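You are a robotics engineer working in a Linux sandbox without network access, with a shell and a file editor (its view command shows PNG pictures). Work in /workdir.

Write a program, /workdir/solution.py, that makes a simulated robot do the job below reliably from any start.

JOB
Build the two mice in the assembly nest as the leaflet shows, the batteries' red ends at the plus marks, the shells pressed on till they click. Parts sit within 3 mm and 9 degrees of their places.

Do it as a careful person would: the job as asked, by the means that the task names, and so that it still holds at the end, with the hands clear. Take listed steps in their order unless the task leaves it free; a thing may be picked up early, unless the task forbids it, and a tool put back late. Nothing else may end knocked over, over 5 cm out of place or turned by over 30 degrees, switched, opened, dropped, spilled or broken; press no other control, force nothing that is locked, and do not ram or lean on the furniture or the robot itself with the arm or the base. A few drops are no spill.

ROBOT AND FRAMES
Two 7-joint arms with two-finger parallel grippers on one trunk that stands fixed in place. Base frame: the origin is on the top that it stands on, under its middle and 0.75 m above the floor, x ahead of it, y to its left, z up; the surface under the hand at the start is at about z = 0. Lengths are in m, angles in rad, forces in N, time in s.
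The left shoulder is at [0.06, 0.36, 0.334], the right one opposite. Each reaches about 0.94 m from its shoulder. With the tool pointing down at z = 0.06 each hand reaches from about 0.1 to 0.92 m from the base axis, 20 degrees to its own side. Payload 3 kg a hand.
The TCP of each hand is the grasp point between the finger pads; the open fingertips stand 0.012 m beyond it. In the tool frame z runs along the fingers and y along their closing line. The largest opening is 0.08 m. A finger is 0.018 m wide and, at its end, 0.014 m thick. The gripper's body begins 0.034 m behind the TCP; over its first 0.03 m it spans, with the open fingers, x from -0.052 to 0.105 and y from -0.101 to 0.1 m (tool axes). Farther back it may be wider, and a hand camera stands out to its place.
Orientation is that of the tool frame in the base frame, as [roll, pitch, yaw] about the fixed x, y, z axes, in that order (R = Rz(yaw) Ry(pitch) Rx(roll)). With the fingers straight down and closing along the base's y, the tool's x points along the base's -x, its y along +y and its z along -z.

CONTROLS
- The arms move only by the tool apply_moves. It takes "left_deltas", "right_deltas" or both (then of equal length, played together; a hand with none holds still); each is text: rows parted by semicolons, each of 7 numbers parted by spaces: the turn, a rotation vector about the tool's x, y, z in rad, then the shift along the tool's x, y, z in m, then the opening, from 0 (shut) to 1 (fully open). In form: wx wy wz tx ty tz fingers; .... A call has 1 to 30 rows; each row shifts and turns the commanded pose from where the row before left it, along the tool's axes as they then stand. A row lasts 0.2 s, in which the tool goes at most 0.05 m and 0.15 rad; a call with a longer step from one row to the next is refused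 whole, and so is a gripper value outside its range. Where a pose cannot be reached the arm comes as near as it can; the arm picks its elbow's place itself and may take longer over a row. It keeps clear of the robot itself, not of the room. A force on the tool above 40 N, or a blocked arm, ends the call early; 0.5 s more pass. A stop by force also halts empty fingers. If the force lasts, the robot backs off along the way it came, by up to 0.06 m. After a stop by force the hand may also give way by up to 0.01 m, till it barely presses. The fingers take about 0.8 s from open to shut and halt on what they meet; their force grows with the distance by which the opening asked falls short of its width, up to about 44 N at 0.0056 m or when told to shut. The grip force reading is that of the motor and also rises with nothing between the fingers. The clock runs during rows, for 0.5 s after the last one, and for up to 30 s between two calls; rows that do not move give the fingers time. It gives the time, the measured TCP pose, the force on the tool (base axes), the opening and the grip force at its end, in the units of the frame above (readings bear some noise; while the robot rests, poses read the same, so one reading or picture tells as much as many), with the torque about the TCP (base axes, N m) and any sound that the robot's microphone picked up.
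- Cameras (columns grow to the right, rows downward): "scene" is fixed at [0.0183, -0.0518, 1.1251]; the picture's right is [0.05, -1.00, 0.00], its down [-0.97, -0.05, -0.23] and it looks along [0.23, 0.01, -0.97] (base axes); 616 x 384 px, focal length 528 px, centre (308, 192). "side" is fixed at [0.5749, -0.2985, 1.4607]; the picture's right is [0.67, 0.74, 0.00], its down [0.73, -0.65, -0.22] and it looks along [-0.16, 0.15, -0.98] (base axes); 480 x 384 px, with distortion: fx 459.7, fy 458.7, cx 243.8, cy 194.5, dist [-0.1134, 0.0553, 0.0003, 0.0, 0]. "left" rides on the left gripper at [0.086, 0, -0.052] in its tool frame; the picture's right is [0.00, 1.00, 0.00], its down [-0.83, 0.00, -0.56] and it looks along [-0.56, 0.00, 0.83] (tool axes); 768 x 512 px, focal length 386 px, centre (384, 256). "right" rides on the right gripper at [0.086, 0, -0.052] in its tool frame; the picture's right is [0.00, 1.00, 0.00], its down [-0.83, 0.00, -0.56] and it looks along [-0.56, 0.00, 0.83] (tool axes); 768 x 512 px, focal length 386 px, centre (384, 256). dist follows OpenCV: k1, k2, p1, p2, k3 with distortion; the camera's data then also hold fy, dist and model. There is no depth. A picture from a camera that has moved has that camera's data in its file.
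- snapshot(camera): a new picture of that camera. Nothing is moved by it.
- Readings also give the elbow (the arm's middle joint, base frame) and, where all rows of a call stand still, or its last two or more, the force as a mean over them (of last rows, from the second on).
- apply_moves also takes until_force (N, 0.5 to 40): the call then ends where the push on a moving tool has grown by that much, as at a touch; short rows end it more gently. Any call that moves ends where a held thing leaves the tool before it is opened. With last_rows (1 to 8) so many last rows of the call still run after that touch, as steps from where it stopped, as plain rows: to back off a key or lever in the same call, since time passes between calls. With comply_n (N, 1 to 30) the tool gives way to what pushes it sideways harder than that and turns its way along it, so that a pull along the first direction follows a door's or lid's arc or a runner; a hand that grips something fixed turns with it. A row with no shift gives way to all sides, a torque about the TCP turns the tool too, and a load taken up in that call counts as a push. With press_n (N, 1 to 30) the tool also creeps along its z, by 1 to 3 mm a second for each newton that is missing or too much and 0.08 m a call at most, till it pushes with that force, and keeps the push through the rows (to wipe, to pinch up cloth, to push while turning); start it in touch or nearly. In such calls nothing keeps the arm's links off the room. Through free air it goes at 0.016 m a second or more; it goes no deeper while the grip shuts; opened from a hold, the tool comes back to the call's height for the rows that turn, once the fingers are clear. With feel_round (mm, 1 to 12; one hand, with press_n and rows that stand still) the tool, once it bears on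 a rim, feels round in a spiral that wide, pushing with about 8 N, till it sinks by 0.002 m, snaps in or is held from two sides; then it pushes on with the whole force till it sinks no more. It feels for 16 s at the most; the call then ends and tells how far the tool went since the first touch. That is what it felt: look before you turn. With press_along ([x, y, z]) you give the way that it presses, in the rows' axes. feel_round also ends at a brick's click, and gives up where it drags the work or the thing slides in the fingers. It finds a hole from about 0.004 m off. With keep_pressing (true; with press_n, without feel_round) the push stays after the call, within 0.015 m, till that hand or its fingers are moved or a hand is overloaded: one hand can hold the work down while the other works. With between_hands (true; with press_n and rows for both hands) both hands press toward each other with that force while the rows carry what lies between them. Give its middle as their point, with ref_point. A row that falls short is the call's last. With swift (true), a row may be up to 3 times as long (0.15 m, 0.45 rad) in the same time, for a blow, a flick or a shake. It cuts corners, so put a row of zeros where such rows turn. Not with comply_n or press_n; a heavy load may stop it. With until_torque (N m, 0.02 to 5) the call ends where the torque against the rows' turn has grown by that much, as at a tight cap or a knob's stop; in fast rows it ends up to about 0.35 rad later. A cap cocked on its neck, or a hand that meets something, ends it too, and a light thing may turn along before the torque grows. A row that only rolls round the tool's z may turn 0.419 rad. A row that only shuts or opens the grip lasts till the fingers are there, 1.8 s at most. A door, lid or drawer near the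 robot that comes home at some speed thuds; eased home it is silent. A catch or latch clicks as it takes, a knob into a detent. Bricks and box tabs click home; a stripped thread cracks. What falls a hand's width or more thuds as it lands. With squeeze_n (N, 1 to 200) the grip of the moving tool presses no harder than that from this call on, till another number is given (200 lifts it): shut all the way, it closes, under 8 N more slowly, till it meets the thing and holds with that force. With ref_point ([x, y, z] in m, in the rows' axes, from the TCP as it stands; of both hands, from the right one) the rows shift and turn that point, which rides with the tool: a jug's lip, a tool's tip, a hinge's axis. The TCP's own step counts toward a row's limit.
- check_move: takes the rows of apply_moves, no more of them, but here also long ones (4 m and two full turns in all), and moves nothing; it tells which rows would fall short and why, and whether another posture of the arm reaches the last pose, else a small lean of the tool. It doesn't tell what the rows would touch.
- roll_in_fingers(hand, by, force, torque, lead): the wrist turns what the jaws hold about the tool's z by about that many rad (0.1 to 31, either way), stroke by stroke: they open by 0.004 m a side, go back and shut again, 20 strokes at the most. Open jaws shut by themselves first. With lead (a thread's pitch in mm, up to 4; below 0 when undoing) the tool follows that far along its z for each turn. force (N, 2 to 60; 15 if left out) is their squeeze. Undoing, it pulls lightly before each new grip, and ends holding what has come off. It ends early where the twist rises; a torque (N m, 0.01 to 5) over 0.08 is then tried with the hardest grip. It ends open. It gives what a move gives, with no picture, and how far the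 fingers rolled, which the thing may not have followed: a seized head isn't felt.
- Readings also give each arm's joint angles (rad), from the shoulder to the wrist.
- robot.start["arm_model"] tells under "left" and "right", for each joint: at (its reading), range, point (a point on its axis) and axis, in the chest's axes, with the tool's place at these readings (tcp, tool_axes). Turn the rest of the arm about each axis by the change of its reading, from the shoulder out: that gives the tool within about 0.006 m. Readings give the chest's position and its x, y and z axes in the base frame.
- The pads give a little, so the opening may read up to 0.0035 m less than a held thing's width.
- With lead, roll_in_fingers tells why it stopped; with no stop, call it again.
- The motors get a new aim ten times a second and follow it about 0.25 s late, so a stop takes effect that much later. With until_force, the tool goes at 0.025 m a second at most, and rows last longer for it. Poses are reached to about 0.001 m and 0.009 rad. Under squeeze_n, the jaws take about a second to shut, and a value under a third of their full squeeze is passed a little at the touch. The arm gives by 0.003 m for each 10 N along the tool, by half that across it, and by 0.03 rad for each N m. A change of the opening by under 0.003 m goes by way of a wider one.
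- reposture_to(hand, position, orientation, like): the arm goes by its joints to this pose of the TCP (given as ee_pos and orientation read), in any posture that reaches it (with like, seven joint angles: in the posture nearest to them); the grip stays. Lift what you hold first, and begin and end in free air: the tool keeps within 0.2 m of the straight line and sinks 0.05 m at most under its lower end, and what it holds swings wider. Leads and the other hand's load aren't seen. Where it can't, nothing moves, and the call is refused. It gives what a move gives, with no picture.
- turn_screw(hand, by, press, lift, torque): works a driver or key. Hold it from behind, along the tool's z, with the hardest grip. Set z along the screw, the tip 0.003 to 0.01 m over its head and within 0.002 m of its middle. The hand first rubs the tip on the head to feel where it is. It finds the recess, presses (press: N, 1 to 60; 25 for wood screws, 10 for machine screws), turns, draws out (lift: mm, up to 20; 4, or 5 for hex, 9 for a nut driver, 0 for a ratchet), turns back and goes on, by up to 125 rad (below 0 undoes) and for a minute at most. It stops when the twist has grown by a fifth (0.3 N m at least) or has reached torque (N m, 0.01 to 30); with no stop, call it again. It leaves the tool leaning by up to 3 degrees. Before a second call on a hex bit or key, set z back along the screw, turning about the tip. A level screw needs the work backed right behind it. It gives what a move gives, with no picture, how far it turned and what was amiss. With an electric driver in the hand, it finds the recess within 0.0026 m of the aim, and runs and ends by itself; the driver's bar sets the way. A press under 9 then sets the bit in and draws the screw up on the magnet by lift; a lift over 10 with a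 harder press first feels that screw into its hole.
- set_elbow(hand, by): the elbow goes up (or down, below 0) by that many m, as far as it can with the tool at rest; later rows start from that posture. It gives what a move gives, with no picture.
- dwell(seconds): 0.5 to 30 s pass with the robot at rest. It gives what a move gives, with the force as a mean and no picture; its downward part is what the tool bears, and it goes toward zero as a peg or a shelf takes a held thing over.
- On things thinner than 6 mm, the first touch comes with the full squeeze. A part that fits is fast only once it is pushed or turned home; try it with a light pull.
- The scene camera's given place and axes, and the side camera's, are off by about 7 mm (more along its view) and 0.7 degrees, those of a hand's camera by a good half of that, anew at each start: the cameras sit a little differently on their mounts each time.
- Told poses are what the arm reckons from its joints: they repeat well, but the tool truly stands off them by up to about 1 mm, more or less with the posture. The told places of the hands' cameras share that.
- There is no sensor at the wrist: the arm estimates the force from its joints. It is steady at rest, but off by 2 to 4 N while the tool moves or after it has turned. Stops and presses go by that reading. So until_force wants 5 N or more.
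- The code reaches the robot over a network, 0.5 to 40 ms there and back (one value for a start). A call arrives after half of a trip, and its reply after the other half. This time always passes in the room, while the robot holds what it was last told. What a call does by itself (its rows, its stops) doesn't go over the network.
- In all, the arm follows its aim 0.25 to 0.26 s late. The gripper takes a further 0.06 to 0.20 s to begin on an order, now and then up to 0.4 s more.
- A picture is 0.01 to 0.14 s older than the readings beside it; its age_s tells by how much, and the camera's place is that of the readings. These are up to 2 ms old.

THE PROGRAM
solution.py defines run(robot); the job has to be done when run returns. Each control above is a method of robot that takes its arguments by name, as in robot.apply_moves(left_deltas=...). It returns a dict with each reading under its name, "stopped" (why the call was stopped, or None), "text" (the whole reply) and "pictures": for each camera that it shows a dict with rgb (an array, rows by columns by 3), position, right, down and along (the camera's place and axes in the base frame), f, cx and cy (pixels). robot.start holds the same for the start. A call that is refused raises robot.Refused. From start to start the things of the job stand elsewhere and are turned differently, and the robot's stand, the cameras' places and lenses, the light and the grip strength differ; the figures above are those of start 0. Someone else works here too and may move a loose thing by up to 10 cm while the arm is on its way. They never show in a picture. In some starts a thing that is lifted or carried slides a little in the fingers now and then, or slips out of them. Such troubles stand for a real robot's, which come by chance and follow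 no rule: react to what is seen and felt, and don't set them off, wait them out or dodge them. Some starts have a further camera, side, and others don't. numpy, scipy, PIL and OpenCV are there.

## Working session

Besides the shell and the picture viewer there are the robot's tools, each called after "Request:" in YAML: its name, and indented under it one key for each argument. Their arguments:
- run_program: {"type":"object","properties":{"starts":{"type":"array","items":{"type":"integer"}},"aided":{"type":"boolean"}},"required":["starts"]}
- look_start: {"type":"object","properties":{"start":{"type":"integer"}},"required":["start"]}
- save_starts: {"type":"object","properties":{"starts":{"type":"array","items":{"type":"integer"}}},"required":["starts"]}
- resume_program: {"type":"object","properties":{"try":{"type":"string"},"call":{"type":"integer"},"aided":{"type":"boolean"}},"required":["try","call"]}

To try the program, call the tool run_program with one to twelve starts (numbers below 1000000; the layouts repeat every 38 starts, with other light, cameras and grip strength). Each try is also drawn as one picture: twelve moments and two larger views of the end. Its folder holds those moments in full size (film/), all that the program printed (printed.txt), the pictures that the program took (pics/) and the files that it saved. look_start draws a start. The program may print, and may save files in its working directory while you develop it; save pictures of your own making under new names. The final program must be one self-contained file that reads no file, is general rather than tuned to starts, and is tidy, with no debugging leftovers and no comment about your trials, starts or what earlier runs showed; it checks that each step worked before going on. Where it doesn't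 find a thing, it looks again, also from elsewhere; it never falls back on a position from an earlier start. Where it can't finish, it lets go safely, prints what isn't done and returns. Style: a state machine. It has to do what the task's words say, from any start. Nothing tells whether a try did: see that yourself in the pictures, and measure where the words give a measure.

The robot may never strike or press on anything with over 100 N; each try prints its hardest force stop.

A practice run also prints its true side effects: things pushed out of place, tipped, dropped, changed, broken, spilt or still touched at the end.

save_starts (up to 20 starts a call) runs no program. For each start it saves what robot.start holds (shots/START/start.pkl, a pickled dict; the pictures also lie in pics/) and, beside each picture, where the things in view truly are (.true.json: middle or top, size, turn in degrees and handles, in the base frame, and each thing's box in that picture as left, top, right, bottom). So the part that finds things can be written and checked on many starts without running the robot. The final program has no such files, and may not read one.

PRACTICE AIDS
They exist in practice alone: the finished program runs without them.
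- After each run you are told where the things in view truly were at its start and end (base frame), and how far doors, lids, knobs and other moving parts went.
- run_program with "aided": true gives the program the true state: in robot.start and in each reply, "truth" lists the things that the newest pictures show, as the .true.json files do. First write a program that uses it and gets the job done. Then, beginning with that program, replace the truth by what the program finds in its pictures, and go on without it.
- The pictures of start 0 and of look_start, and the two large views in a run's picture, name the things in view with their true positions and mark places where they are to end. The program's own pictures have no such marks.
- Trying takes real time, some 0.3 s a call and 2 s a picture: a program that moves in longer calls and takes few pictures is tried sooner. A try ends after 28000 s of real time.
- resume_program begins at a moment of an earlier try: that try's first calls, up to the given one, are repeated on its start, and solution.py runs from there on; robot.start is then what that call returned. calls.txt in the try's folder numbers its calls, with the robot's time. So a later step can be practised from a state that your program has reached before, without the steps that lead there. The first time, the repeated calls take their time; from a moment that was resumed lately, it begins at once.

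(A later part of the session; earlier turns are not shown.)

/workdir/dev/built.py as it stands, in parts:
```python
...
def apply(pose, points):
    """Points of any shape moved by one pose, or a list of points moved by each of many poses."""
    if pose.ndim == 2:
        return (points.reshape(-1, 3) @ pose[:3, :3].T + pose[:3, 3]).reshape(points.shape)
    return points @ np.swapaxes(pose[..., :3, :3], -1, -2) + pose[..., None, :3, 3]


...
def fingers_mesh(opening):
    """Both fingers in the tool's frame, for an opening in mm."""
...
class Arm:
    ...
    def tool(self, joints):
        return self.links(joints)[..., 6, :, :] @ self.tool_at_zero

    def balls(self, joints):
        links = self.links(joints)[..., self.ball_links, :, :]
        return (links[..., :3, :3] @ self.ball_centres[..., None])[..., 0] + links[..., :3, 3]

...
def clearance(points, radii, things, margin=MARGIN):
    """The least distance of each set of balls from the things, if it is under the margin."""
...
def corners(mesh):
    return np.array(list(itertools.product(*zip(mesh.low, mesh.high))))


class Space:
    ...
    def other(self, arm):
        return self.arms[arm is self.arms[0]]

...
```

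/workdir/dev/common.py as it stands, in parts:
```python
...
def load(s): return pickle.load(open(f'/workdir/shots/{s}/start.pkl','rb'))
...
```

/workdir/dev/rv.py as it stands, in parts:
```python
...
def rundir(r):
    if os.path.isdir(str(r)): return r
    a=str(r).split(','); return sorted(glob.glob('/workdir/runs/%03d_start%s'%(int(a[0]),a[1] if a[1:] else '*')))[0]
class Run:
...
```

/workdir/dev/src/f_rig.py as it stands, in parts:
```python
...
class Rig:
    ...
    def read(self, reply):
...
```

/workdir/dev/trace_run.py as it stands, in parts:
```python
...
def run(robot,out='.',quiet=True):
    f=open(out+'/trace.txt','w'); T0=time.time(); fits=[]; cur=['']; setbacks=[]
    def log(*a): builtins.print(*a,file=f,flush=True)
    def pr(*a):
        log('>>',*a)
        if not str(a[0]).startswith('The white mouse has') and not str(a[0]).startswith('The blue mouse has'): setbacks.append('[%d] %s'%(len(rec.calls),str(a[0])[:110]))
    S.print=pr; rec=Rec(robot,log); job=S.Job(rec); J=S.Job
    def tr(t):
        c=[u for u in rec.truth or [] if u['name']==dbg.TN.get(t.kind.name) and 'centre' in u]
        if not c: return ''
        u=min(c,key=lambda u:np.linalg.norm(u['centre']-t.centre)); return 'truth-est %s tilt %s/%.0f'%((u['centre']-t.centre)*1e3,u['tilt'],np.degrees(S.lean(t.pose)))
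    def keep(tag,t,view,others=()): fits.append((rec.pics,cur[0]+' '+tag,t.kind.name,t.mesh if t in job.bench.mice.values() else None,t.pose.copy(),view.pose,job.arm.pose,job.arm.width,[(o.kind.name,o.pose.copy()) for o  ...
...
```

Request:
run_program:
  starts: [0,1,2,3]
  aided: true

```text
start 0: the program ran to its end; ended at 1464 s after 790 calls; force stops 0; side effects: none; picture: runs/021_start0/film.png
truly, at the start (base frame, m): white mouse base middle [0.372, 0.159, 0.008], turned -90.0 degrees; circuit board middle [0.494, 0.323, 0.009], turned 12.0 degrees; scroll wheel middle [0.185, 0.135, 0.026], turned -83.0 degrees; red-tipped battery middle [0.59, 0.208, 0.005], turned 135.0 degrees; small receiver middle [0.257, 0.092, 0.009], turned 69.0 degrees; blue mouse base middle [0.151, -0.046, 0.008], turned 172.0 degrees; circuit board middle [0.352, -0.063, 0.017], turned 95.0 degrees; scroll wheel middle [0.202, -0.278, 0.026], turned -93.0 degrees; red-tipped battery middle [0.457, -0.506, 0.005], turned -18.0 degrees; small receiver middle [0.235, -0.154, 0.009], turned -171.0 degrees; white button shell middle [0.334, 0.269, 0.015], turned 136.0 degrees; white battery cover middle [0.372, 0.398, 0.015], turned -150.0 degrees; blue button shell middle [0.365, -0.253, 0.015], turned -14.0 degrees; blue battery cover middle [0.214, -0.473, 0.015], turned 1.0 degrees; leaflet middle [0.613, -0.057, 0.133], turned -92.0 degrees; guide bridge middle [0.465, 0.54, 0.006], turned -87.0 degrees
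truly, at the end (base frame, m): white mouse base middle [0.366, -0.005, 0.028], turned -90.0 degrees; circuit board middle [0.386, -0.004, 0.039], turned -89.0 degrees; scroll wheel middle [0.394, -0.004, 0.045], turned -89.0 degrees; red-tipped battery middle [0.35, -0.116, 0.033], turned -89.0 degrees; small receiver middle [0.331, -0.005, 0.037], turned -89.0 degrees; blue mouse base middle [0.365, -0.116, 0.028], turned -89.0 degrees; circuit board middle [0.385, -0.115, 0.039], turned -89.0 degrees; scroll wheel middle [0.393, -0.115, 0.045], turned 92.0 degrees; red-tipped battery middle [0.35, -0.005, 0.033], turned -90.0 degrees; white button shell middle [0.393, -0.005, 0.042], turned -88.0 degrees; white battery cover middle [0.432, 0.139, 0.013], turned -159.0 degrees; blue button shell middle [0.393, -0.115, 0.042], turned -88.0 degrees; blue battery cover middle [0.339, -0.116, 0.042], turned -89.0 degrees
[69] Setback in ALIGN: the white base has shifted in the fingers
[129] Setback in ALIGN: the blue base has shifted in the fingers
[486] Setback in ALIGN: the left arm was stopped: stopped (left hand): the held thing left the tool; the commanded p
[551] Setback in GRASP: the white battery cover doesn't show where it lay
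[580] Setback in PLAN: there is no way to grip the white battery cover
[788] Setback in GRASP: the white battery cover doesn't show where it lay
[790] Not built in: the white mouse's white battery cover | real 1940s wait 1619s

start 1: the program ran to its end; ended at 714 s after 348 calls; force stops 0; side effects: none; picture: runs/021_start1/film.png
truly, at the start (base frame, m): white mouse base middle [0.431, 0.248, 0.008], turned -75.0 degrees; circuit board middle [0.25, 0.345, 0.022], turned 163.0 degrees; scroll wheel middle [0.228, 0.265, 0.026], turned -116.0 degrees; red-tipped battery middle [0.507, 0.361, 0.005], turned -24.0 degrees; small receiver middle [0.312, 0.501, 0.009], turned 120.0 degrees; blue mouse base middle [0.224, -0.009, 0.008], turned 68.0 degrees; circuit board middle [0.269, 0.004, 0.021], turned 64.0 degrees; scroll wheel middle [0.408, -0.213, 0.026], turned -92.0 degrees; red-tipped battery middle [0.499, -0.358, 0.005], turned -83.0 degrees; small receiver middle [0.476, 0.143, 0.009], turned 115.0 degrees; white button shell middle [0.407, 0.359, 0.015], turned -82.0 degrees; white battery cover middle [0.37, 0.492, 0.015], turned -102.0 degrees; blue button shell middle [0.559, -0.181, 0.015], turned -60.0 degrees; blue battery cover middle [0.142, -0.207, 0.015], turned 171.0 degrees; leaflet middle [0.619, 0.09, 0.133], turned -90.0 degrees; parts holder middle [0.408, -0.213, 0.014], turned -92.0 degrees
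truly, at the end (base frame, m): white mouse base middle [0.365, 0.145, 0.028], turned -90.0 degrees; circuit board middle [0.249, 0.345, 0.022], turned 163.0 degrees; scroll wheel middle [0.228, 0.265, 0.026], turned -116.0 degrees; red-tipped battery middle [0.507, 0.361, 0.005], turned -24.0 degrees; small receiver middle [0.312, 0.501, 0.009], turned 120.0 degrees; blue mouse base middle [0.365, 0.036, 0.028], turned -90.0 degrees; circuit board middle [0.384, 0.036, 0.039], turned -90.0 degrees; scroll wheel middle [0.408, -0.213, 0.026], turned -92.0 degrees; red-tipped battery middle [0.499, -0.358, 0.005], turned -83.0 degrees; small receiver middle [0.476, 0.143, 0.009], turned 115.0 degrees; white button shell middle [0.407, 0.359, 0.015], turned -82.0 degrees; white battery cover middle [0.37, 0.492, 0.015], turned -102.0 degrees; blue button shell middle [0.559, -0.181, 0.015], turned -60.0 degrees; blue battery cover middle [0.142, -0.207, 0.015], turned 171.0 degrees
[111] Setback in GRASP: the white base doesn't show where it lay
[180] Setback in GRASP: the right arm was stopped: it fell short
[193] Setback in GRASP: the right arm was stopped: it fell short
[205] Setback in GRASP: the left arm was stopped: it fell short
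[217] Setback in GRASP: the fingers met something 8 mm above the circuit board
[345] Setback in GRASP: the right arm was stopped: it fell short
[348] Not built in: the white mouse's circuit board, the white mouse's wheel, the blue mouse's wheel, the white mous | real 901s wait 687s

start 2: the program ran to its end; ended at 744 s after 396 calls; force stops 0; side effects: none; picture: runs/021_start2/film.png
truly, at the start (base frame, m): white mouse base middle [0.443, 0.104, 0.008], turned -101.0 degrees; circuit board middle [0.283, 0.299, 0.022], turned -153.0 degrees; scroll wheel middle [0.271, 0.216, 0.026], turned -90.0 degrees; red-tipped battery middle [0.486, 0.32, 0.005], turned -136.0 degrees; small receiver middle [0.07, 0.164, 0.009], turned 98.0 degrees; blue mouse base middle [0.213, -0.048, 0.008], turned 3.0 degrees; circuit board middle [0.391, -0.254, 0.009], turned -109.0 degrees; scroll wheel middle [0.183, -0.231, 0.026], turned -90.0 degrees; red-tipped battery middle [0.307, -0.203, 0.005], turned -158.0 degrees; small receiver middle [0.281, -0.292, 0.009], turned -29.0 degrees; white button shell middle [0.502, 0.244, 0.015], turned -167.0 degrees; white battery cover middle [0.362, 0.227, 0.015], turned 75.0 degrees; blue button shell middle [0.435, -0.366, 0.015], turned -86.0 degrees; blue battery cover middle [0.448, -0.455, 0.015], turned 173.0 degrees; leaflet middle [0.619, -0.06, 0.133], turned -90.0 degrees; parts holder middle [0.182, -0.231, 0.014], turned -90.0 degrees
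truly, at the end (base frame, m): white mouse base middle [0.366, -0.005, 0.028], turned -90.0 degrees; circuit board middle [0.386, -0.005, 0.039], turned -90.0 degrees; scroll wheel middle [0.394, -0.004, 0.045], turned 90.0 degrees; red-tipped battery middle [0.468, 0.087, 0.005], turned -142.0 degrees; small receiver middle [0.07, 0.164, 0.009], turned 98.0 degrees; blue mouse base middle [0.365, -0.116, 0.028], turned -90.0 degrees; circuit board middle [0.384, -0.116, 0.039], turned -90.0 degrees; scroll wheel middle [0.392, -0.116, 0.045], turned -90.0 degrees; red-tipped battery middle [0.351, -0.005, 0.033], turned -90.0 degrees; small receiver middle [0.281, -0.292, 0.009], turned -29.0 degrees; white button shell middle [0.502, 0.244, 0.015], turned -167.0 degrees; white battery cover middle [0.362, 0.227, 0.015], turned 75.0 degrees; blue button shell middle [0.435, -0.366, 0.015], turned -86.0 degrees; blue battery cover middle [0.448, -0.455, 0.015], turned 173.0 degrees
[145] Setback in GRASP: the fingers met something 14 mm above the wheel
[160] Setback in GRASP: the fingers met something 13 mm above the wheel
[234] Setback in ALIGN: the left arm was stopped: stopped (left hand): the held thing left the tool; the commanded p
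[300] Setback in GRASP: the battery doesn't show where it lay
[311] Setback in GRASP: the battery doesn't show where it lay
[394] Setback in GRASP: the battery doesn't show where it lay
[396] Not built in: the blue mouse's battery, the white mouse's receiver, the blue mouse's receiver, the white mouse | real 982s wait 783s

start 3: the program ran to its end; ended at 643 s after 388 calls; force stops 0; side effects: none; picture: runs/021_start3/film.png
truly, at the start (base frame, m): white mouse base middle [0.556, 0.427, 0.008], turned -169.0 degrees; circuit board middle [0.16, 0.238, 0.009], turned -160.0 degrees; scroll wheel middle [0.274, 0.3, 0.026], turned -94.0 degrees; red-tipped battery middle [0.424, 0.38, 0.005], turned -14.0 degrees; small receiver middle [0.46, 0.292, 0.009], turned 175.0 degrees; blue mouse base middle [0.225, 0.007, 0.008], turned -4.0 degrees; circuit board middle [0.461, 0.004, 0.013], turned -103.0 degrees; scroll wheel middle [0.164, -0.184, 0.026], turned -67.0 degrees; red-tipped battery middle [0.383, -0.207, 0.005], turned 173.0 degrees; small receiver middle [0.308, -0.185, 0.009], turned -145.0 degrees; white button shell middle [0.2, 0.139, 0.015], turned 30.0 degrees; white battery cover middle [0.404, 0.218, 0.015], turned 100.0 degrees; blue button shell middle [0.454, -0.321, 0.015], turned -94.0 degrees; blue battery cover middle [0.464, -0.421, 0.015], turned 137.0 degrees; leaflet middle [0.619, 0.05, 0.133], turned -89.0 degrees; parts holder middle [0.274, 0.3, 0.014], turned -94.0 degrees
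truly, at the end (base frame, m): white mouse base middle [0.366, 0.095, 0.028], turned -90.0 degrees; circuit board middle [0.386, 0.095, 0.039], turned -90.0 degrees; scroll wheel middle [0.394, 0.096, 0.045], turned -90.0 degrees; red-tipped battery middle [0.349, -0.015, 0.033], turned -90.0 degrees; small receiver middle [0.332, 0.095, 0.037], turned -90.0 degrees; blue mouse base middle [0.365, -0.015, 0.028], turned -90.0 degrees; circuit board middle [0.385, -0.015, 0.039], turned -90.0 degrees; scroll wheel middle [0.393, -0.016, 0.045], turned 90.0 degrees; red-tipped battery middle [0.351, 0.095, 0.033], turned -90.0 degrees; small receiver middle [0.33, -0.015, 0.037], turned -90.0 degrees; white button shell middle [0.394, 0.095, 0.043], turned -92.0 degrees; white battery cover middle [0.404, 0.218, 0.015], turned 100.0 degrees; blue button shell middle [0.454, -0.321, 0.015], turned -94.0 degrees; blue battery cover middle [0.464, -0.421, 0.015], turned 137.0 degrees
[151] Setback in ALIGN: the circuit board has shifted in the fingers
[369] Setback in LOWER: the white button shell didn't click and stands -2.0 mm high
[371] Setback in INSPECT: there is no way to put the white button shell down
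[372] Setback in INSPECT: there is no way to put the white button shell down
[373] Setback in INSPECT: there is no way to put the white button shell down
[383] Setback in INSPECT: there is no way to put the white button shell down
[388] Not built in: the white mouse's white button shell, the blue mouse's blue button shell, the white mouse's whit | real 900s wait 776s
```

```bash
cd /workdir/dev; cat > tr.py <<'EOF'
"""tr.py run[,start] [from [to]] : compact trace; without a range: only the setbacks and successes"""
import sys,re,glob
a=sys.argv[1].split(',')
for d in sorted(glob.glob('/workdir/runs/%03d_start%s'%(int(a[0]),a[1] if a[1:] else '*'))):
    L=open(d+'/trace.txt').read().split('\n'); call=0; out=[]; lo=int(sys.argv[2]) if sys.argv[2:] else None; hi=int(sys.argv[3]) if sys.argv[3:] else 1e9
    for l in L:
        m=re.match(r'([A-Z]+) call (\d+) t \d+ ?(.*)',l)
        if m: call=int(m[2])
        l=re.sub(r' +',' ',l).replace('[ ','[').replace(' ]',']').replace('truth-est','T').replace('circuit board','board').replace('battery cover','cover').replace('button shell','shell').replace('-0. ','0 ').replace('. ',' ').replace('.]',']')
        if lo is None:
            if l.startswith('>>'): out.append(' +%s'%l.split('has its')[-1].strip(' .') if 'has its' in l else '\n[%d]%s'%(call,l[2:].replace(' Setback in','')[:100]))
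        elif lo<=call<=hi:
            if m:
                if m[1] not in('CHOOSE','RECOVER','RELEASE'): out.append('\n%s %s'%(m[1][:3],m[2]))
            else: out.append(' |'+l[:200])
    print('==',d.split('/')[-1],''.join(out))
EOF
python tr.py 21,0 425 600; python tr.py 21,0 765 790
```

```text
== 021_start0 
INS 430 | grip [0.9 0 -0.4] [-0.3 -0.7 0.1] moved 1.3 score 0.27 w 55.6 pic 81 T [-0.1 -0.2 0] tilt 0/1 | put None cost 0.3 [168.2 -48 12.8] [1.4 0.2 -0.1 2.7 0 0.3 -2.6]
ALI 431 | grip [0 0 0] [0.2 0.1 0.2] moved 0.2 score 0.30 w 55.6 pic 82 T [0 0 0.5] tilt 0/0
LOW 436 | lowered [0.6 0.2 -0.1 0.1 -0.1 0.1] F [-0.8 -0.7 -1] []
EXA 442 | found blue shell 1.68 pic 83
PLA 446 | pick left grip 21 cost 0.0 total 1.6 gap 12 [180.2 -59.8 14.7] ['blue'] [1.3 0.2 0 2.7 0 0.3 -2.6] T [0.8 -0.2 0.3] tilt 0/0
GRA 446 | refit blue shell [0 -0.2 -0.1 -0.1 0.1 -0] 0.63 pic 84 T [1 -0.1 0.3] tilt 0/0
INS 455 | grip [0.7 0 -0.5] [0.5 -0.8 -0.1] moved 1.3 score 0.33 w 55.6 pic 85 T [0.6 -0.3 0.5] tilt 0/1 | put blue cost 0.9 [376 -115.3 39.6] [1 0.5 0 2.2 0 0.5 -2.1]
ALI 456 | grip [0 0 -0] [0.1 0.1 0] moved 0.1 score 0.23 w 55.6 pic 86 T [0.3 -0.2 0.5] tilt 1/1 | refit blue base [-0.8 -0.2 0.1 0 0 0.2] 0.41 pic 86 T [0.3 -0.3 -10] tilt 0/1
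LOW 461 | call 464 apply_moves stopped in row 13 (left hand): the force on the tool changed by as much as was asked; the commanded pose now lies on the row's line, as far along as the tool got snap | lowered [0.6 0.6 0.1 0.3 0 -0.4] F [-2 0.8 3.5] ['snap']
CHE 466 | refit blue base [1.3 -0.1 -0.4 0.1 0 0.1] 0.31 pic 87 T [-1 -0.1 -9.7] tilt 0/1 |>> The blue mouse has its blue shell.
EXA 470 | found white cover 1.61 pic 88
PLA 474 | pick left grip 0 cost 0.0 total 2.6 gap 12 [371.5 397.7 15.6] ['white'] [-0.1 0 0 3 0 0.2 -1.1] T [0.5 0.3 -0.6] tilt 0/0
GRA 474 | refit white cover [0.6 0.5 -0.4 0 0.1 0.1] 0.93 pic 89 T [-0.2 0.5 -0.2] tilt 0/0
INS 483 | grip [0.2 0.1 -0.2] [0 -0.2 0.1] moved 0.4 score 0.89 w 56.0 pic 90 T [-0.1 0.6 -0.1] tilt 0/0 | put white cost 1.7 [357.1 -4.7 40.3] [0.9 0.3 0 2.5 0 0.4 0.9]
ALI 484 | call 486 reposture_to stopped (left hand): the held thing left the tool; the commanded pose is now the measured one thud |>> Setback in ALIGN: the left arm was stopped: stopped (left hand): the held thing left the tool; the commanded pose is now the measured one
EXA 487 | found blue cover 1.72 pic 91
PLA 492 | pick right grip 24 cost 0.7 total 10.7 gap 12 [213.4 -472.7 14.4] ['blue'] [-0.5 0.2 -0.5 2.8 -2.6 -0.4 -3.1] T [0.6 -0.3 0.6] tilt 0/0
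GRA 492 | refit blue cover [-0.4 -0.3 0.2 0 -0.6 -0.5] 0.57 pic 92 T [0.4 0.3 0.7] tilt 0/1
INS 502 | grip [-0.1 -0.1 -0.5] [0.2 0.3 0] moved 0.7 score 0.25 w 56.0 pic 93 T [-0.5 0.5 1] tilt 0/1 | put None cost 0.0 [347.9 148.3 14.5] [0.9 0.6 0.1 1.9 0 0.9 0.3]
ALI 503 | REFUSED reposture_to right [577 -385 358] it found no way there; nothing moved | grip [0 0 -0.1] [0 -0.3 0] moved 0.3 score 0.38 w 56.0 pic 94 T [0 -0.2 0.4] tilt 1/0
LOW 511 | lowered [0.1 -0.1 0.2 0 0 0.3] F [-1.3 -1.7 4.2] []
EXA 517 | found blue cover 1.69; white cover 0.61 pic 95
PLA 521 | pick right grip 56 cost 1.2 total 10.4 gap 12 [358.9 159.5 14] ['blue'] [1.1 0.5 0 2.1 0 0.6 -2.9] T [1.1 0.5 1] tilt 0/0
GRA 521 | refit blue cover [0.1 0.4 0.4 0 0 0.1] 0.58 pic 96 T [0.9 0.8 0.6] tilt 0/0
INS 530 | grip [1 0.2 -0.3] [-0.2 -0.9 0.2] moved 1.4 score 0.34 w 55.6 pic 97 T [0.4 0.7 1.2] tilt 0/1 | put None cost 0.0 [417.8 -279.8 20.7] [0.2 0 0 2.8 0 0.3 0.2]
ALI 531 | grip [0.1 0 0] [0.1 0.1 0.1] moved 0.2 score 0.52 w 55.6 pic 98 T [0.2 -0.2 0.8] tilt 1/0
LOW 536 | lowered [-0.2 -0.1 0.1 0.1 0.2 -0.2] F [-0.1 0.5 0.3] []
EXA 542 | found white cover 0.67 pic 99
PLA 546 | pick right grip 0 cost 0.0 total 1.8 gap 12 [436.1 139.3 15.3] ['white'] [0.9 0.6 0 1.9 0 0.7 -1] T [-4.1 -0.3 -2.3] tilt 164/0
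GRA 546 | refit white cover [2.4 -1.3 0.5 0 0 -2.7] 0.14 pic 100 T [-3.4 -2.7 -2.8] tilt 164/0 |>> Setback in GRASP: the white cover doesn't show where it lay
EXA 552 | found blue cover 1.76 pic 101
PLA 556 | pick right grip 0 cost 0.0 total 2.1 gap 12 [400.6 -279.7 14.3] ['blue'] [0.2 0.1 0 2.8 0 0.3 0.2] T [-0.6 -0.3 0.7] tilt 0/0
GRA 556 | refit blue cover [2.6 -0.1 0.5 0 0.1 0.8] 0.44 pic 102 T [-3.2 0.2 0.2] tilt 0/0
INS 565 | grip [3 0.4 0] [0.1 -0.5 1.2] moved 3.6 score 0.62 w 56.0 pic 103 T [-0.7 0.3 -0] tilt 0/0 | put None cost 0.0 [419.7 -279.7 13.5] [0.2 0.1 0.1 2.8 0 0.3 0.2]
ALI 566 | grip [0 0 -0] [0 0 0] moved 0.1 score 0.56 w 56.0 pic 104 T [0.2 0.2 0.8] tilt 0/0
LOW 569 | lowered [0.5 0.1 0.4 0.2 -0.2 0.2] F [-0.9 -0.9 1.1] []
EXA 575 | found white cover 0.84 pic 105
PLA 580 |>> Setback in PLAN: there is no way to grip the white cover
EXA 580 | found blue cover 1.77 pic 106
PLA 584 | pick left grip 0 cost 0.0 total 2.0 gap 12 [400.3 -278.8 14.6] ['blue'] [1.1 0.9 0 1.4 0 0.9 1.1] T [-1.3 -1.2 0.4] tilt 0/0
GRA 584 | refit blue cover [1.5 -0.6 0.4 0 0.1 1] 0.47 pic 107 T [-2.7 -0.1 -0] tilt 0/0
INS 593 | grip [2.6 0.3 -0.4] [0 -0.6 0.7] moved 3.1 score 0.49 w 56.2 pic 108 T [0.1 0.4 -0] tilt 0/0 | put None cost 0.2 [166.3 -45.9 12.8] [1.3 0.2 0 2.7 0 0.3 -2.6]
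ALI 594 | grip [0 0 -0] [0.1 -0.2 0.1] moved 0.2 score 0.39 w 56.2 pic 109 T [0 -0.1 0.4] tilt 0/0
LOW 599 | lowered [-0.1 0 0.1 0.1 -0.4 -0.1] F [0.1 -0.3 1.6] []
== 021_start0 
EXA 766 | refit white base [0.1 -0.2 -0.2 0.1 0.1 -0.5] 0.48 pic 139 T [0.2 0 -10] tilt 0/0 | refit blue base [0.7 -1.5 0.5 0 0 0.9] 0.43 pic 139 T [-0.4 2.4 -9.5] tilt 0/1 | found white cover 0.94 pic 139
PLA 771 | pick right grip 21 cost 0.0 total 4.1 gap 12 [317.1 -44 34.7] ['white'] [1.2 0.2 -0.2 2.5 0 0.8 0.9] T [114.9 183 -21.7] tilt 164/19
GRA 771 | refit white cover [-0.1 1.2 1.3 0 -0.8 0.6] 0.05 pic 140 T [114.5 183.6 -22.8] tilt 164/20 |>> Setback in GRASP: the white cover doesn't show where it lay
EXA 778 | refit white base [0.1 0.5 -0.1 0 -0.1 -0] 0.47 pic 141 T [0.1 -0.5 -9.8] tilt 0/0 | refit blue base [0.3 1.7 -0.5 0.1 -0.1 1.2] 0.34 pic 141 T [-0.6 0.8 -9] tilt 0/1 | found white cover 1.01 pic 141
PLA 782 | pick left grip 0 cost 0.0 total 2.6 gap 12 [318.5 -48.5 39.1] ['white'] [0.4 0.3 0.5 2.4 0 0.5 -2.2] T [113.5 187.5 -26.1] tilt 164/10
GRA 782 | refit white cover [0.6 2 0.1 0.6 -0.1 -0.2] 0.04 pic 142 T [114.1 189.5 -26.3] tilt 164/10 |>> Setback in GRASP: the white cover doesn't show where it lay
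FIN 788 |>> Not built in: the white mouse's white cover |
```

```bash
cd /workdir/dev; python tr.py 21,1 165 235; python tr.py 21,2 135 175;  python tr.py 21,2 222 240; python tr.py 21,2 285 315; python tr.py 21,3 345 372
```

```text
== 021_start1 
CHE 166 | refit blue base [0.1 0 0 0.1 0 -0.2] 0.73 pic 32 T [0.7 -0.2 0.8] tilt 0/0 | refit board [0.2 -0.1 -0.1 0 -0.1 0.1] 0.64 pic 32 T [0.3 0 1.1] tilt 0/0 |>> The blue mouse has its board.
EXA 169 | found holder 1.11; board 1.23; wheel 1.19 pic 33
PLA 173 | pick right grip 21 cost 0.0 total 2.0 gap 12 [248.9 345.3 21.2] ['white'] [0.9 1.3 0.9 0.9 -0.8 1.6 0.3] T [1.1 -0.3 0.8] tilt 18/17
GRA 173 | REFUSED reposture_to right [248 342 102] it found no way there; nothing moved |>> Setback in GRASP: the right arm was stopped: it fell short
EXA 180 | found holder 1.12; board 1.22; wheel 1.17 pic 34
PLA 186 | pick right grip 0 cost 0.0 total 2.0 gap 12 [248.9 345.2 21] ['white'] [0.9 1.3 0.9 0.9 -0.8 1.6 -2.9] T [1.1 -0.2 1] tilt 18/17
GRA 186 | REFUSED reposture_to right [248 341 102] it found no way there; nothing moved |>> Setback in GRASP: the right arm was stopped: it fell short
EXA 193 | found holder 1.13; board 1.24; wheel 1.17 pic 35
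PLA 199 | pick left grip 21 cost 0.0 total 3.5 gap 12 [248.8 345.2 20.8] ['white'] [0 0.2 -0.4 2.8 -2.6 -0.5 -2.8] T [1.2 -0.2 1.2] tilt 18/17
GRA 199 | REFUSED reposture_to left [248 341 102] it found no way there; nothing moved |>> Setback in GRASP: the left arm was stopped: it fell short
EXA 205 | found holder 1.14; board 1.20; wheel 1.20 pic 36
PLA 209 | pick left grip 0 cost 0.0 total 3.5 gap 12 [248.8 345.3 20.6] ['white'] [0 0.2 -0.4 2.8 -2.6 -0.5 0.4] T [1.2 -0.3 1.4] tilt 18/17
GRA 209 | REFUSED reposture_to left [248 341 102] it found no way there; nothing moved | refit board [0.1 0.6 0.5 -0.5 -0.8 0.2] 0.60 pic 37 T [0.4 -0.3 0.9] tilt 18/18 |>> Setback in GRASP: the fingers met something 8 mm above the board
EXA 219 | found holder 1.11; board 1.20; wheel 1.17 pic 38
PLA 223 | pick right grip 0 cost 0.0 total 4.1 gap 12 [248.8 345.5 20.9] ['white'] [0.9 1.3 1 0.8 -0.8 1.6 -2.9] T [0.2 -0.5 1.1] tilt 18/18
GRA 223 | REFUSED reposture_to right [249 342 102] it found no way there; nothing moved |>> Setback in GRASP: the right arm was stopped: it fell short
EXA 230 | found holder 1.14; board 1.22; wheel 1.17 pic 39
== 021_start2 
PLA 138 | pick left grip 1 cost 0.0 total 0.8 gap 12 [182.7 -230.9 26.5] ['white', 'blue'] [1.4 0.5 0 2 0 0.6 -1.8] T [0.3 -0.1 -0.5] tilt 9/0
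GRA 138 | refit wheel [0.2 0.1 -0.1 0 0 -0.3] 0.89 pic 29 T [0.1 -0.2 -0.4] tilt 9/0 |>> Setback in GRASP: the fingers met something 14 mm above the wheel
EXA 147 | found holder 1.15; wheel 1.13 pic 30
PLA 152 | pick left grip 1 cost 0.0 total 2.8 gap 12 [182.8 -230.3 26.5] ['white', 'blue'] [1.4 0.5 0 2 0 0.6 -1.8] T [0.2 -0.7 -0.5] tilt 9/0
GRA 152 | refit wheel [0.2 -0.4 0 0 0 -0.5] 0.84 pic 31 T [0 -0.3 -0.5] tilt 9/0 |>> Setback in GRASP: the fingers met something 13 mm above the wheel
EXA 162 | found holder 1.17; wheel 1.12 pic 32
PLA 167 | pick left grip 5 cost 0.4 total 3.5 gap 12 [183 -230.2 26.6] ['white', 'blue'] [0.9 0.6 0.5 2 0 0.7 -1.9] T [0 -0.8 -0.6] tilt 9/0
GRA 167 | refit wheel [0.1 -0.5 -0.2 0 0 -0.8] 0.89 pic 33 T [-0.2 -0.3 -0.4] tilt 9/0
== 021_start2 
INS 231 | grip [0 0.1 -0.2] [0 0.7 -0.1] moved 0.2 score 0.41 w 9.2 pic 44 T [0.1 0.8 0.4] tilt 0/1 | put blue cost 0.1 [349 -115.6 47.8] [1 0.4 0 2.2 0 0.5 -0.6]
ALI 232 | call 234 reposture_to stopped (left hand): the held thing left the tool; the commanded pose is now the measured one thud |>> Setback in ALIGN: the left arm was stopped: stopped (left hand): the held thing left the tool; the commanded pose is now the measured one
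EXA 235 | found holder 1.35; battery 1.65; receiver 1.57 pic 45
PLA 239 | pick left grip 1 cost 0.0 total 1.9 gap 6 [306.7 -202.8 4.4] ['white', 'blue'] [1.2 0.6 0 2 0 0.6 -1.6] T [0.3 -0.2 0.6] tilt 0/0
GRA 239 | refit battery [0 -0.6 -0.6 0 0 -0] 0.80 pic 46 T [0.8 0 1.2] tilt 0/0
== 021_start2 
SEA 287 | found pic 54
SEA 291 | found holder 1.32; battery 0.63 pic 55
EXA 293 | refit blue base [0.2 0.1 0.2 0.2 0 0] 0.72 pic 56 T [-0.2 -0.1 -9.9] tilt 0/1 | refit white base [0.3 -0.1 0.2 -0.2 0.1 -0] 0.59 pic 56 T [-1 0.3 -10.8] tilt 0/0 | found battery 0.64 pic 56
PLA 295 | pick left grip 79 cost 1.5 total 8.5 gap 12 [409.7 -118.2 34.8] ['blue'] [0.9 0.5 0 2.1 0 0.6 -2.2] T [-58.7 113.2 -1.8] tilt 30/0
GRA 295 | refit battery [-0.1 1.3 0 0 0 0.1] 0.05 pic 57 T [-58.6 112 -1.9] tilt 30/0 |>> Setback in GRASP: the battery doesn't show where it lay
EXA 300 | refit blue base [-0.3 0.3 -0.4 0.3 -0.1 0.1] 0.71 pic 58 T [0.1 -0.3 -9.5] tilt 0/1 | found battery 0.70 pic 58
PLA 305 | pick left grip 72 cost 1.5 total 8.6 gap 12 [409.8 -113.8 32.9] ['blue'] [0.9 0.5 0 2.1 0 0.6 -2.2] T [-58.8 108.8 0.1] tilt 30/0
GRA 305 | refit battery [-3.3 0.7 -0.7 0 0 0.4] 0.20 pic 59 T [-62.1 109.5 0.9] tilt 30/0 |>> Setback in GRASP: the battery doesn't show where it lay
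EXA 311 | refit blue base [0.3 0.1 0.1 0.2 0 -0] 0.72 pic 60 T [-0.2 -0.3 -9.7] tilt 0/1 | found battery 0.69 pic 60
== 021_start3 
EXA 346 | found white shell 1.56 pic 68
PLA 350 | pick right grip 0 cost 0.0 total 0.8 gap 12 [199.4 138.2 15.4] ['white'] [1.3 0.3 0 2.4 0 0.4 -0.8] T [0.6 0.8 -0.4] tilt 0/0
GRA 350 | refit white shell [-0.2 0.1 -0.9 0.1 -0.1 0.1] 0.58 pic 69 T [0.6 1.1 0.4] tilt 0/0
INS 359 | grip [-0.8 0 -0.1] [0.2 0.6 0.1] moved 1.0 score 0.37 w 55.9 pic 70 T [0.8 -0.1 0.7] tilt 0/0 | put white cost 0.3 [376.8 94.8 39.4] [0.9 0.4 0 2.2 0 0.5 1]
ALI 360 | grip [0 0 0.2] [0 0.3 -0.1] moved 0.3 score 0.37 w 55.9 pic 71 T [0.7 0.4 0.5] tilt 1/1 | refit white base [0.3 -0.1 0.8 0.1 -0.7 0.1] 0.48 pic 71 T [0.2 1.1 -9.8] tilt 0/0
LOW 365 | lowered [-0.9 0.9 2 0.2 0.3 0.5] F [-0.4 -1.3 2.7] [] |>> Setback in LOWER: the white shell didn't click and stands -2.0 mm high
INS 370 | grip [1.7 0 -3.4] [1 -6.4 0.4] moved 6.5 score 0.35 w 55.9 pic 72 T [0.7 0.1 1.4] tilt 7/6 |>> Setback in INSPECT: there is no way to put the white shell down
INS 371 | grip [0.1 0 -0.1] [0.1 -0.2 -0] moved 0.2 score 0.35 w 55.9 pic 73 T [0.8 0 1.3] tilt 7/6 |>> Setback in INSPECT: there is no way to put the white shell down
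INS 372 | grip [0 0 -0] [0 0 -0] moved 0.0 score 0.36 w 55.9 pic 74 T [0.8 0 1.3] tilt 7/6 |>> Setback in INSPECT: there is no way to put the white shell down
```

```bash
cd /workdir/dev; cat > calls.py <<'EOF'
"""calls.py run,start from to : the calls and their replies in brief"""
from rv import *
R=Run(sys.argv[1])
for k in range(int(sys.argv[2]),int(sys.argv[3])+1):
    name,kw,r=R.calls[k-1]
    if name=='snapshot': print(k,'snapshot'); continue
    if isinstance(r,str): print(k,name,'REFUSED'); continue
    a=kw.get('hand') or ('left' if 'left_deltas' in kw else 'right'); rows=kw.get(a+'_deltas','').split(';')
    o={x:v for x,v in kw.items() if x in('until_force','press_n','squeeze_n')}
    print(k,name[:5],a[0],len(rows),o or '','t%.1f'%r['time_s'],(np.array(r[a+'_ee_pos'])*1e3).round(1),'F',np.array(r[a+'_force']).round(1),'w%.1f'%(r[a+'_width']*1e3),(r['stopped'] or '')[:int(os.environ.get('W',70))],r.get('heard') or '',np.array(r[a+'_joint angles']).round(2) if os.environ.get('Q') else '')
EOF
W=200 Q=1 python calls.py 21,1 178 180;  W=200 Q=1 python calls.py 21,1 203 205; W=200 Q=1 python calls.py 21,1 211 217; W=200 Q=1 python calls.py 21,2 141 145; python calls.py 21,3 364 370; python - <<'EOF'
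from rv import *
R=Run('21,1'); print(R.calls[179][2]['text'][:600]); R=Run('21,2'); print(R.calls[144][2]['text'][:300])
EOF
python rv.py 21,3 71 72 72:raw 71:raw
```

```text
178 reposture_to REFUSED
179 apply r 16  t333.9 [251.4 340.  105.4] F [-0.9 -1.3  0.7] w79.9   [ 1.    1.16  0.6   0.9  -0.49  1.5   0.18]
180 apply r 4 {'until_force': 10} t334.7 [251.5 339.9 105.2] F [ 0.6 -0.3 -0.7] w79.9   [ 1.    1.16  0.6   0.9  -0.49  1.5   0.18]
203 reposture_to REFUSED
204 apply l 16  t388.9 [258. 340. 101.] F [-1.2  0.8 -3. ] w79.7   [ 0.04  0.15 -0.4   2.8  -2.5  -0.47 -2.77]
205 apply l 4 {'until_force': 10} t389.6 [258.1 340.2  98.3] F [-0.4  0.2  0.7] w79.7   [ 0.03  0.16 -0.4   2.8  -2.49 -0.46 -2.79]
211 repos l 1  t409.6 [381.5 380.3 117.9] F [1.6 0.6 1. ] w79.7   [ 0.09 -0.04 -0.54  2.92 -1.57 -0.13  0.13]
212 reposture_to REFUSED
213 apply l 16  t412.9 [259.1 339.  101.4] F [-0.3 -1.2 -0.8] w79.7   [ 0.17  0.15 -0.55  2.81 -2.45 -0.48  0.29]
214 apply l 4 {'until_force': 10} t414.7 [259.  338.9  79.7] F [-0.8 -0.3  0.9] w79.7   [ 0.02  0.22 -0.44  2.82 -2.32 -0.42  0.12]
215 snapshot
216 apply l 5 {'until_force': 10} t416.9 [260.7 339.4  63.7] F [ 0.6  0.1 -0.4] w27.0   [-0.04  0.3  -0.39  2.82 -2.22 -0.41  0.  ]
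217 apply l 9 {'until_force': 7} t418.9 [261.6 339.7  44.1] F [0.6 0.4 1.4] w27.0 stopped in row 7 (left hand): the force on the tool changed by as much as was asked; the commanded pose now lies on the row's line, as far along as the tool got  [-0.16  0.36 -0.3   2.83 -2.09 -0.36 -0.17]
141 repos l 1  t252.8 [ 182.4 -231.2   98.1] F [ 1.2 -0.9  3.3] w80.0   [ 1.34  0.51  0.03  2.01 -0.03  0.63 -1.77]
142 apply l 3 {'until_force': 10} t254.2 [ 182.6 -230.4   87. ] F [-1.7  0.3  1.4] w80.0   [ 1.34  0.53  0.03  2.01 -0.03  0.61 -1.77]
143 snapshot
144 apply l 5 {'until_force': 10} t256.3 [ 183.5 -230.7   70.5] F [ 0.1  0.  -1.1] w19.2   [ 1.33  0.57  0.03  2.   -0.04  0.58 -1.76]
145 apply l 10 {'until_force': 7} t257.9 [ 183.  -230.4   56.1] F [ 1.5 -0.2 -0.5] w19.2   [ 1.33  0.6   0.03  2.   -0.04  0.56 -1.76]
364 apply r 3 {'until_force': 10} t605.7 [376.9  94.8  74.3] F [0.7 0.  0.1] w55.9   
365 snapshot
366 apply r 9 {'until_force': 8} t609.3 [376.7  94.5  50.5] F [ 0.8  0.1 -0.3] w55.9   
367 apply r 15 {'until_force': 6} t612.9 [377.1  95.3  40.6] F [-0.9 -0.7  1.4] w55.9 stopped in row 15 (right hand): the force on the tool changed by as mu  
368 apply r 18 {'until_force': 20} t616.0 [377.7  95.5  38.7] F [-2.  -1.8  2.5] w55.9 stopped in row 12 (right hand): the force on the tool changed by as mu  
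369 apply r 19 {'until_force': 30} t620.1 [377.8  95.6  38.4] F [-0.4 -1.3  2.7] w55.9 stopped in row 17 (right hand): the force on the tool changed by as mu  
370 apply r 5  t621.7 [377.6  95.2  84. ] F [ 0.   0.4 -0.5] w55.9   
time_s: 334.7
left_ee_pos: [0.3998, 0.3599, 0.5998]
left_orientation: [3.142, 0.0, 3.14]
left_force: [-0.9, 0.1, -0.3]
left_wrist_torque: [0.04, -0.24, -0.04]
left_width: 0.0797
left_grip_force: 0.1
left_joint angles: [0.003, -0.583, -0.002, 1.936, 0.0, 1.789, 0.0]
left_elbow: [-0.0452, 0.3612, 0.6431]
right_ee_pos: [0.2515, 0.3399, 0.1052]
right_orientation: [3.103, -0.293, -1.85]
right_force: [0.6, -0.3, -0.7]
right_wrist_torque: [-0.03, 0.12, -0.06]
right_width: 0.0799
right_grip_force: 0.1
right_joint angles: [0.998, 1.162, 0.6, 0.904, -0.49, 1.496, 0.185]
right_elbow: [0.192, -0.0679, 0.3
time_s: 257.9
left_ee_pos: [0.183, -0.2304, 0.0561]
left_orientation: [-3.134, -0.002, -0.014]
left_force: [1.5, -0.2, -0.5]
left_wrist_torque: [0.04, -0.05, 0.01]
left_width: 0.0192
left_grip_force: 0.0
left_joint angles: [1.332, 0.599, 0.033, 1.997, -0.04, 0.555, -1.761]
left_elbow: [0.1159, 0.119
```

View /workdir/v/rv.png

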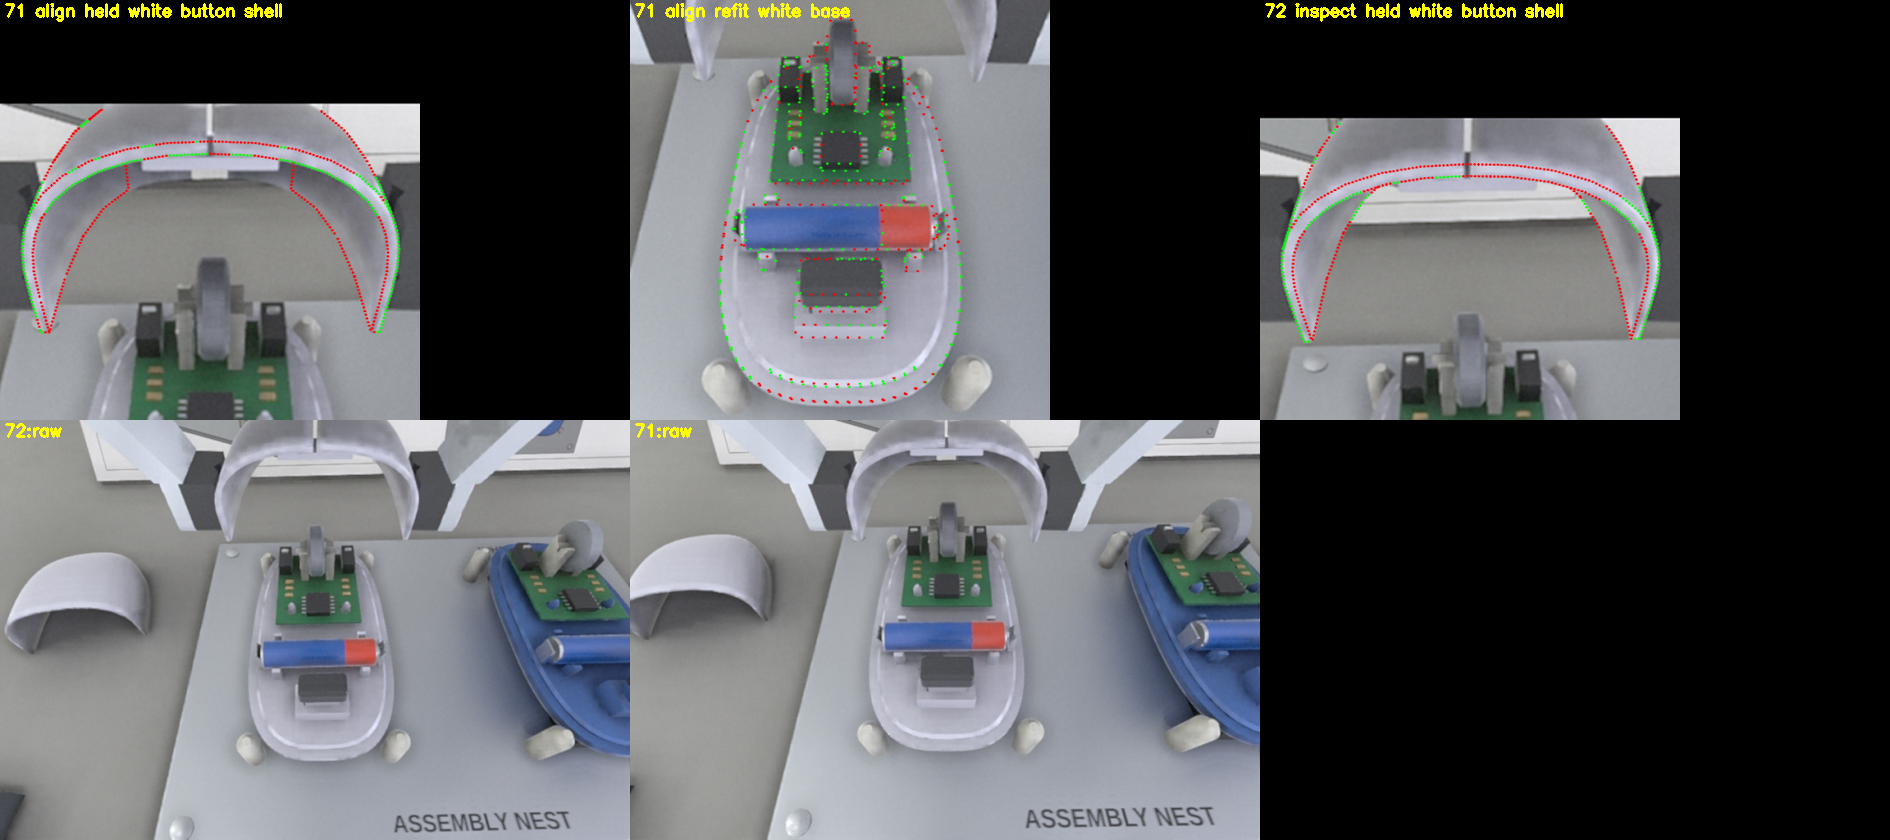

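```bash
cd /workdir/dev; cat > t_ref3.py <<'EOF'
from rv import *
for run,ks in (('21,1',(179,192,204,213,214,216,217)),('21,2',(142,144,145,160))):
    R=Run(run); rig=Rig(type('r',(),{'start':R.start})()); sp=rig.space
    for k in ks:
        name,kw,r=R.calls[k-1]; rig.read(r); a=rig.arms['right_deltas' in kw]; o=sp.other(a); b=a.balls(a.joints)
        g=np.linalg.norm(b[:,None]-o.balls(o.joints),axis=-1)-a.radii[:,None]-o.radii
        own=np.linalg.norm(b[:,None]-b,axis=-1)-a.radii[:,None]-a.radii; own[~((a.ball_links[:,None]>3)&(a.ball_links<=1))]=1
        st=np.stack([[clearance(x[None],r,[t],.3) if l>1 else 1 for x,r,l in zip(b,a.radii,a.ball_links)] for t in sp.stands],1)
        f=lambda g:' '.join('%d-%d:%.0f'%(*np.unravel_index(i,g.shape),g.ravel()[i]*1e3) for i in np.argsort(g.ravel())[:3])
        print(run,k,a.name,'other',f(g),'| own',f(own),'| stands',f(st))
EOF
python t_ref3.py
```

```text
21,1 179 right other 15-3:21 15-4:25 14-3:29 | own 13-8:203 13-7:253 14-8:299 | stands 25-1:32 15-1:32 26-1:38
21,1 192 right other 15-3:25 15-4:30 18-2:33 | own 13-8:202 13-7:251 14-8:297 | stands 17-1:32 15-1:37 18-1:39
21,1 204 left other 3-5:466 27-5:525 4-5:528 | own 26-2:34 25-2:36 31-2:40 | stands 25-1:31 26-1:38 31-1:45
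21,1 213 left other 3-5:467 9-14:526 4-5:528 | own 18-2:34 17-2:37 30-2:40 | stands 17-1:30 18-1:39 30-1:46
21,1 214 left other 3-5:466 4-5:528 3-4:528 | own 17-1:37 18-2:39 30-2:39 | stands 17-1:29 18-1:38 30-1:45
21,1 216 left other 3-5:466 4-5:528 3-4:528 | own 17-1:38 30-2:43 18-2:46 | stands 17-1:32 18-1:36 30-1:48
21,1 217 left other 3-5:467 4-5:528 3-4:529 | own 17-1:40 17-0:40 18-1:43 | stands 17-1:32 18-1:37 30-1:43
21,2 142 left other 36-5:23 31-2:30 35-5:35 | own 13-8:197 13-7:212 13-6:247 | stands 25-2:30 31-2:34 26-2:38
21,2 144 left other 36-5:26 31-2:31 25-1:40 | own 13-8:197 13-7:213 13-6:248 | stands 26-2:32 25-2:32 31-2:35
21,2 145 left other 36-5:28 31-2:32 25-1:39 | own 13-8:197 13-7:214 13-6:249 | stands 26-2:31 25-2:31 31-2:34
21,2 160 left other 36-5:29 31-2:32 25-1:39 | own 13-8:198 13-7:214 13-6:249 | stands 26-2:31 25-2:31 31-2:34
```

```bash
cd /workdir/dev; cat > t_ref4.py <<'EOF'
from rv import *
st,out=pickle.load(open('/workdir/runs/020_start0/log.pkl','rb')); rig=Rig(type('r',(),{'start':st})()); sp=rig.space
data=[(n,q,o) for n,q,q0,o,ok,t in out if t!='pre' and 'fall short' not in t]; bad=[(n,q,o) for n,q,q0,o,ok,t in out if 'fall short' in t]
for run in ('19','21,0','21,1','21,2','21,3'):
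    R=Run(run)
    for name,kw,r in R.calls:
        if not isinstance(r,str) and name!='snapshot':
            n=kw.get('hand') or ('left' if 'left_deltas' in kw else 'right'); data.append((n,np.array(r[n+'_joint angles']),np.array(r[('left' if n=='right' else 'right')+'_joint angles'])))
def feats(data):
    F=[]
    for n,q,oq in data:
        a=rig.arms[n=='right']; o=sp.other(a); b=a.balls(q); m=a.ball_links>1
        g=np.linalg.norm(b[:,None]-o.balls(oq),axis=-1)-a.radii[:,None]-o.radii
        own=np.linalg.norm(b[:,None]-b,axis=-1)-a.radii[:,None]-a.radii; own[~((a.ball_links[:,None]>3)&(a.ball_links<=1))]=1
        fp=apply(a.tool(q),corners(fingers_mesh(80)))
        F.append([g.min(),own.min(),clearance(b[m],a.radii[m],sp.stands[:1],.3),clearance(b[m],a.radii[m],sp.stands[1:],.3),clearance(fp,0,sp.stands[1:],.3)])
    return np.array(F)*1e3
print('other own post plinth fingers-plinth'); print(np.sort(feats(data),axis=0)[:10].T.round()); print(feats(bad).round())
EOF
python t_ref4.py; python tr.py 21,0 330 430 | grep -A4 shell | cut -c1-330 | tail -12
```

```text
other own post plinth fingers-plinth
[[21. 21. 22. 22. 23. 23. 23. 23. 24. 24.]
 [13. 18. 19. 21. 21. 23. 26. 28. 31. 32.]
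 [ 5.  6.  8.  8.  8. 11. 13. 14. 15. 16.]
 [26. 28. 28. 28. 28. 29. 29. 29. 30. 30.]
 [47. 49. 49. 49. 49. 49. 49. 49. 50. 50.]]
[[ 25. 201.  99.  19.  29.]
 [295.  11.  20.  40.  82.]]
EXA 388 | found white shell 1.57 pic 74
PLA 392 | pick right grip 0 cost 0.0 total 0.8 gap 12 [333.6 268.8 15.5] ['white'] [1.1 0.8 0 1.6 0 0.8 -2.8] T [0.4 0.2 -0.5] tilt 0/0
GRA 392 | refit white shell [-0.3 -0.3 -0.4 0 -0.2 -0.1] 0.58 pic 75 T [0.4 -0.3 -0.2] tilt 0/0
INS 401 | grip [-0.3 0.2 0.4] [-0.1 0.7 -0.3] moved 0.8 score 0.38 w 55.6 pic 76 T [0.5 0.5 0.6] tilt 0/0 | put white cost 0.3 [377.8 -5.2 40.9] [0.9 0.3 0 2.5 0 0.4 0.8]
ALI 402 | grip [-0.1 0 0.2] [0.1 0.4 0] moved 0.4 score 0.44 w 55.6 pic 77 T [-0.7 -0.6 0.6] tilt 0/1 | refit white base [-0.4 0.2 0.6 -0.2 -0.3 0.1] 0.50 pic 77 T [-0.4 -0.8 -10.4] tilt 0/1
LOW 407 | call 410 apply_moves stopped in row 10 (right hand): the force on the tool changed by as much as was asked; the commanded pose now lies on the row's line, as far along as the tool got snap | lowered [0 -0.3 0.8 -0.3 0.5 0] F [-1.3 -1.6 3] ['snap']
CHE 412 | refit white base [-0.2 0.6 -0.1 -0.1 -0.3 -0.8] 0.50 pic 78 T [0 -0.5 -10.3] tilt 0/1 |>> The white mouse has its white shell.
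EXA 416 | found blue shell 1.70 pic 79
PLA 420 | pick left grip 21 cost 0.0 total 1.1 gap 12 [365.9 -252.5 14.7] ['blue'] [1.1 0.8 0 1.6 0 0.8 -0.7] T [-0.9 -0.5 0.3] tilt 0/0
GRA 420 | refit blue shell [-1.3 0.7 0.1 0.2 0.1 -0.1] 0.60 pic 80 T [0.1 0.6 0.2] tilt 0/0
INS 430 | grip [0.9 0 -0.4] [-0.3 -0.7 0.1] moved 1.3 score 0.27 w 55.6 pic 81 T [-0.1 -0.2 0] tilt 0/1 | put None cost 0.3 [168.2 -48 12.8] [1.4 0.2 -0.1 2.7 0 0.3 -2.6]
```

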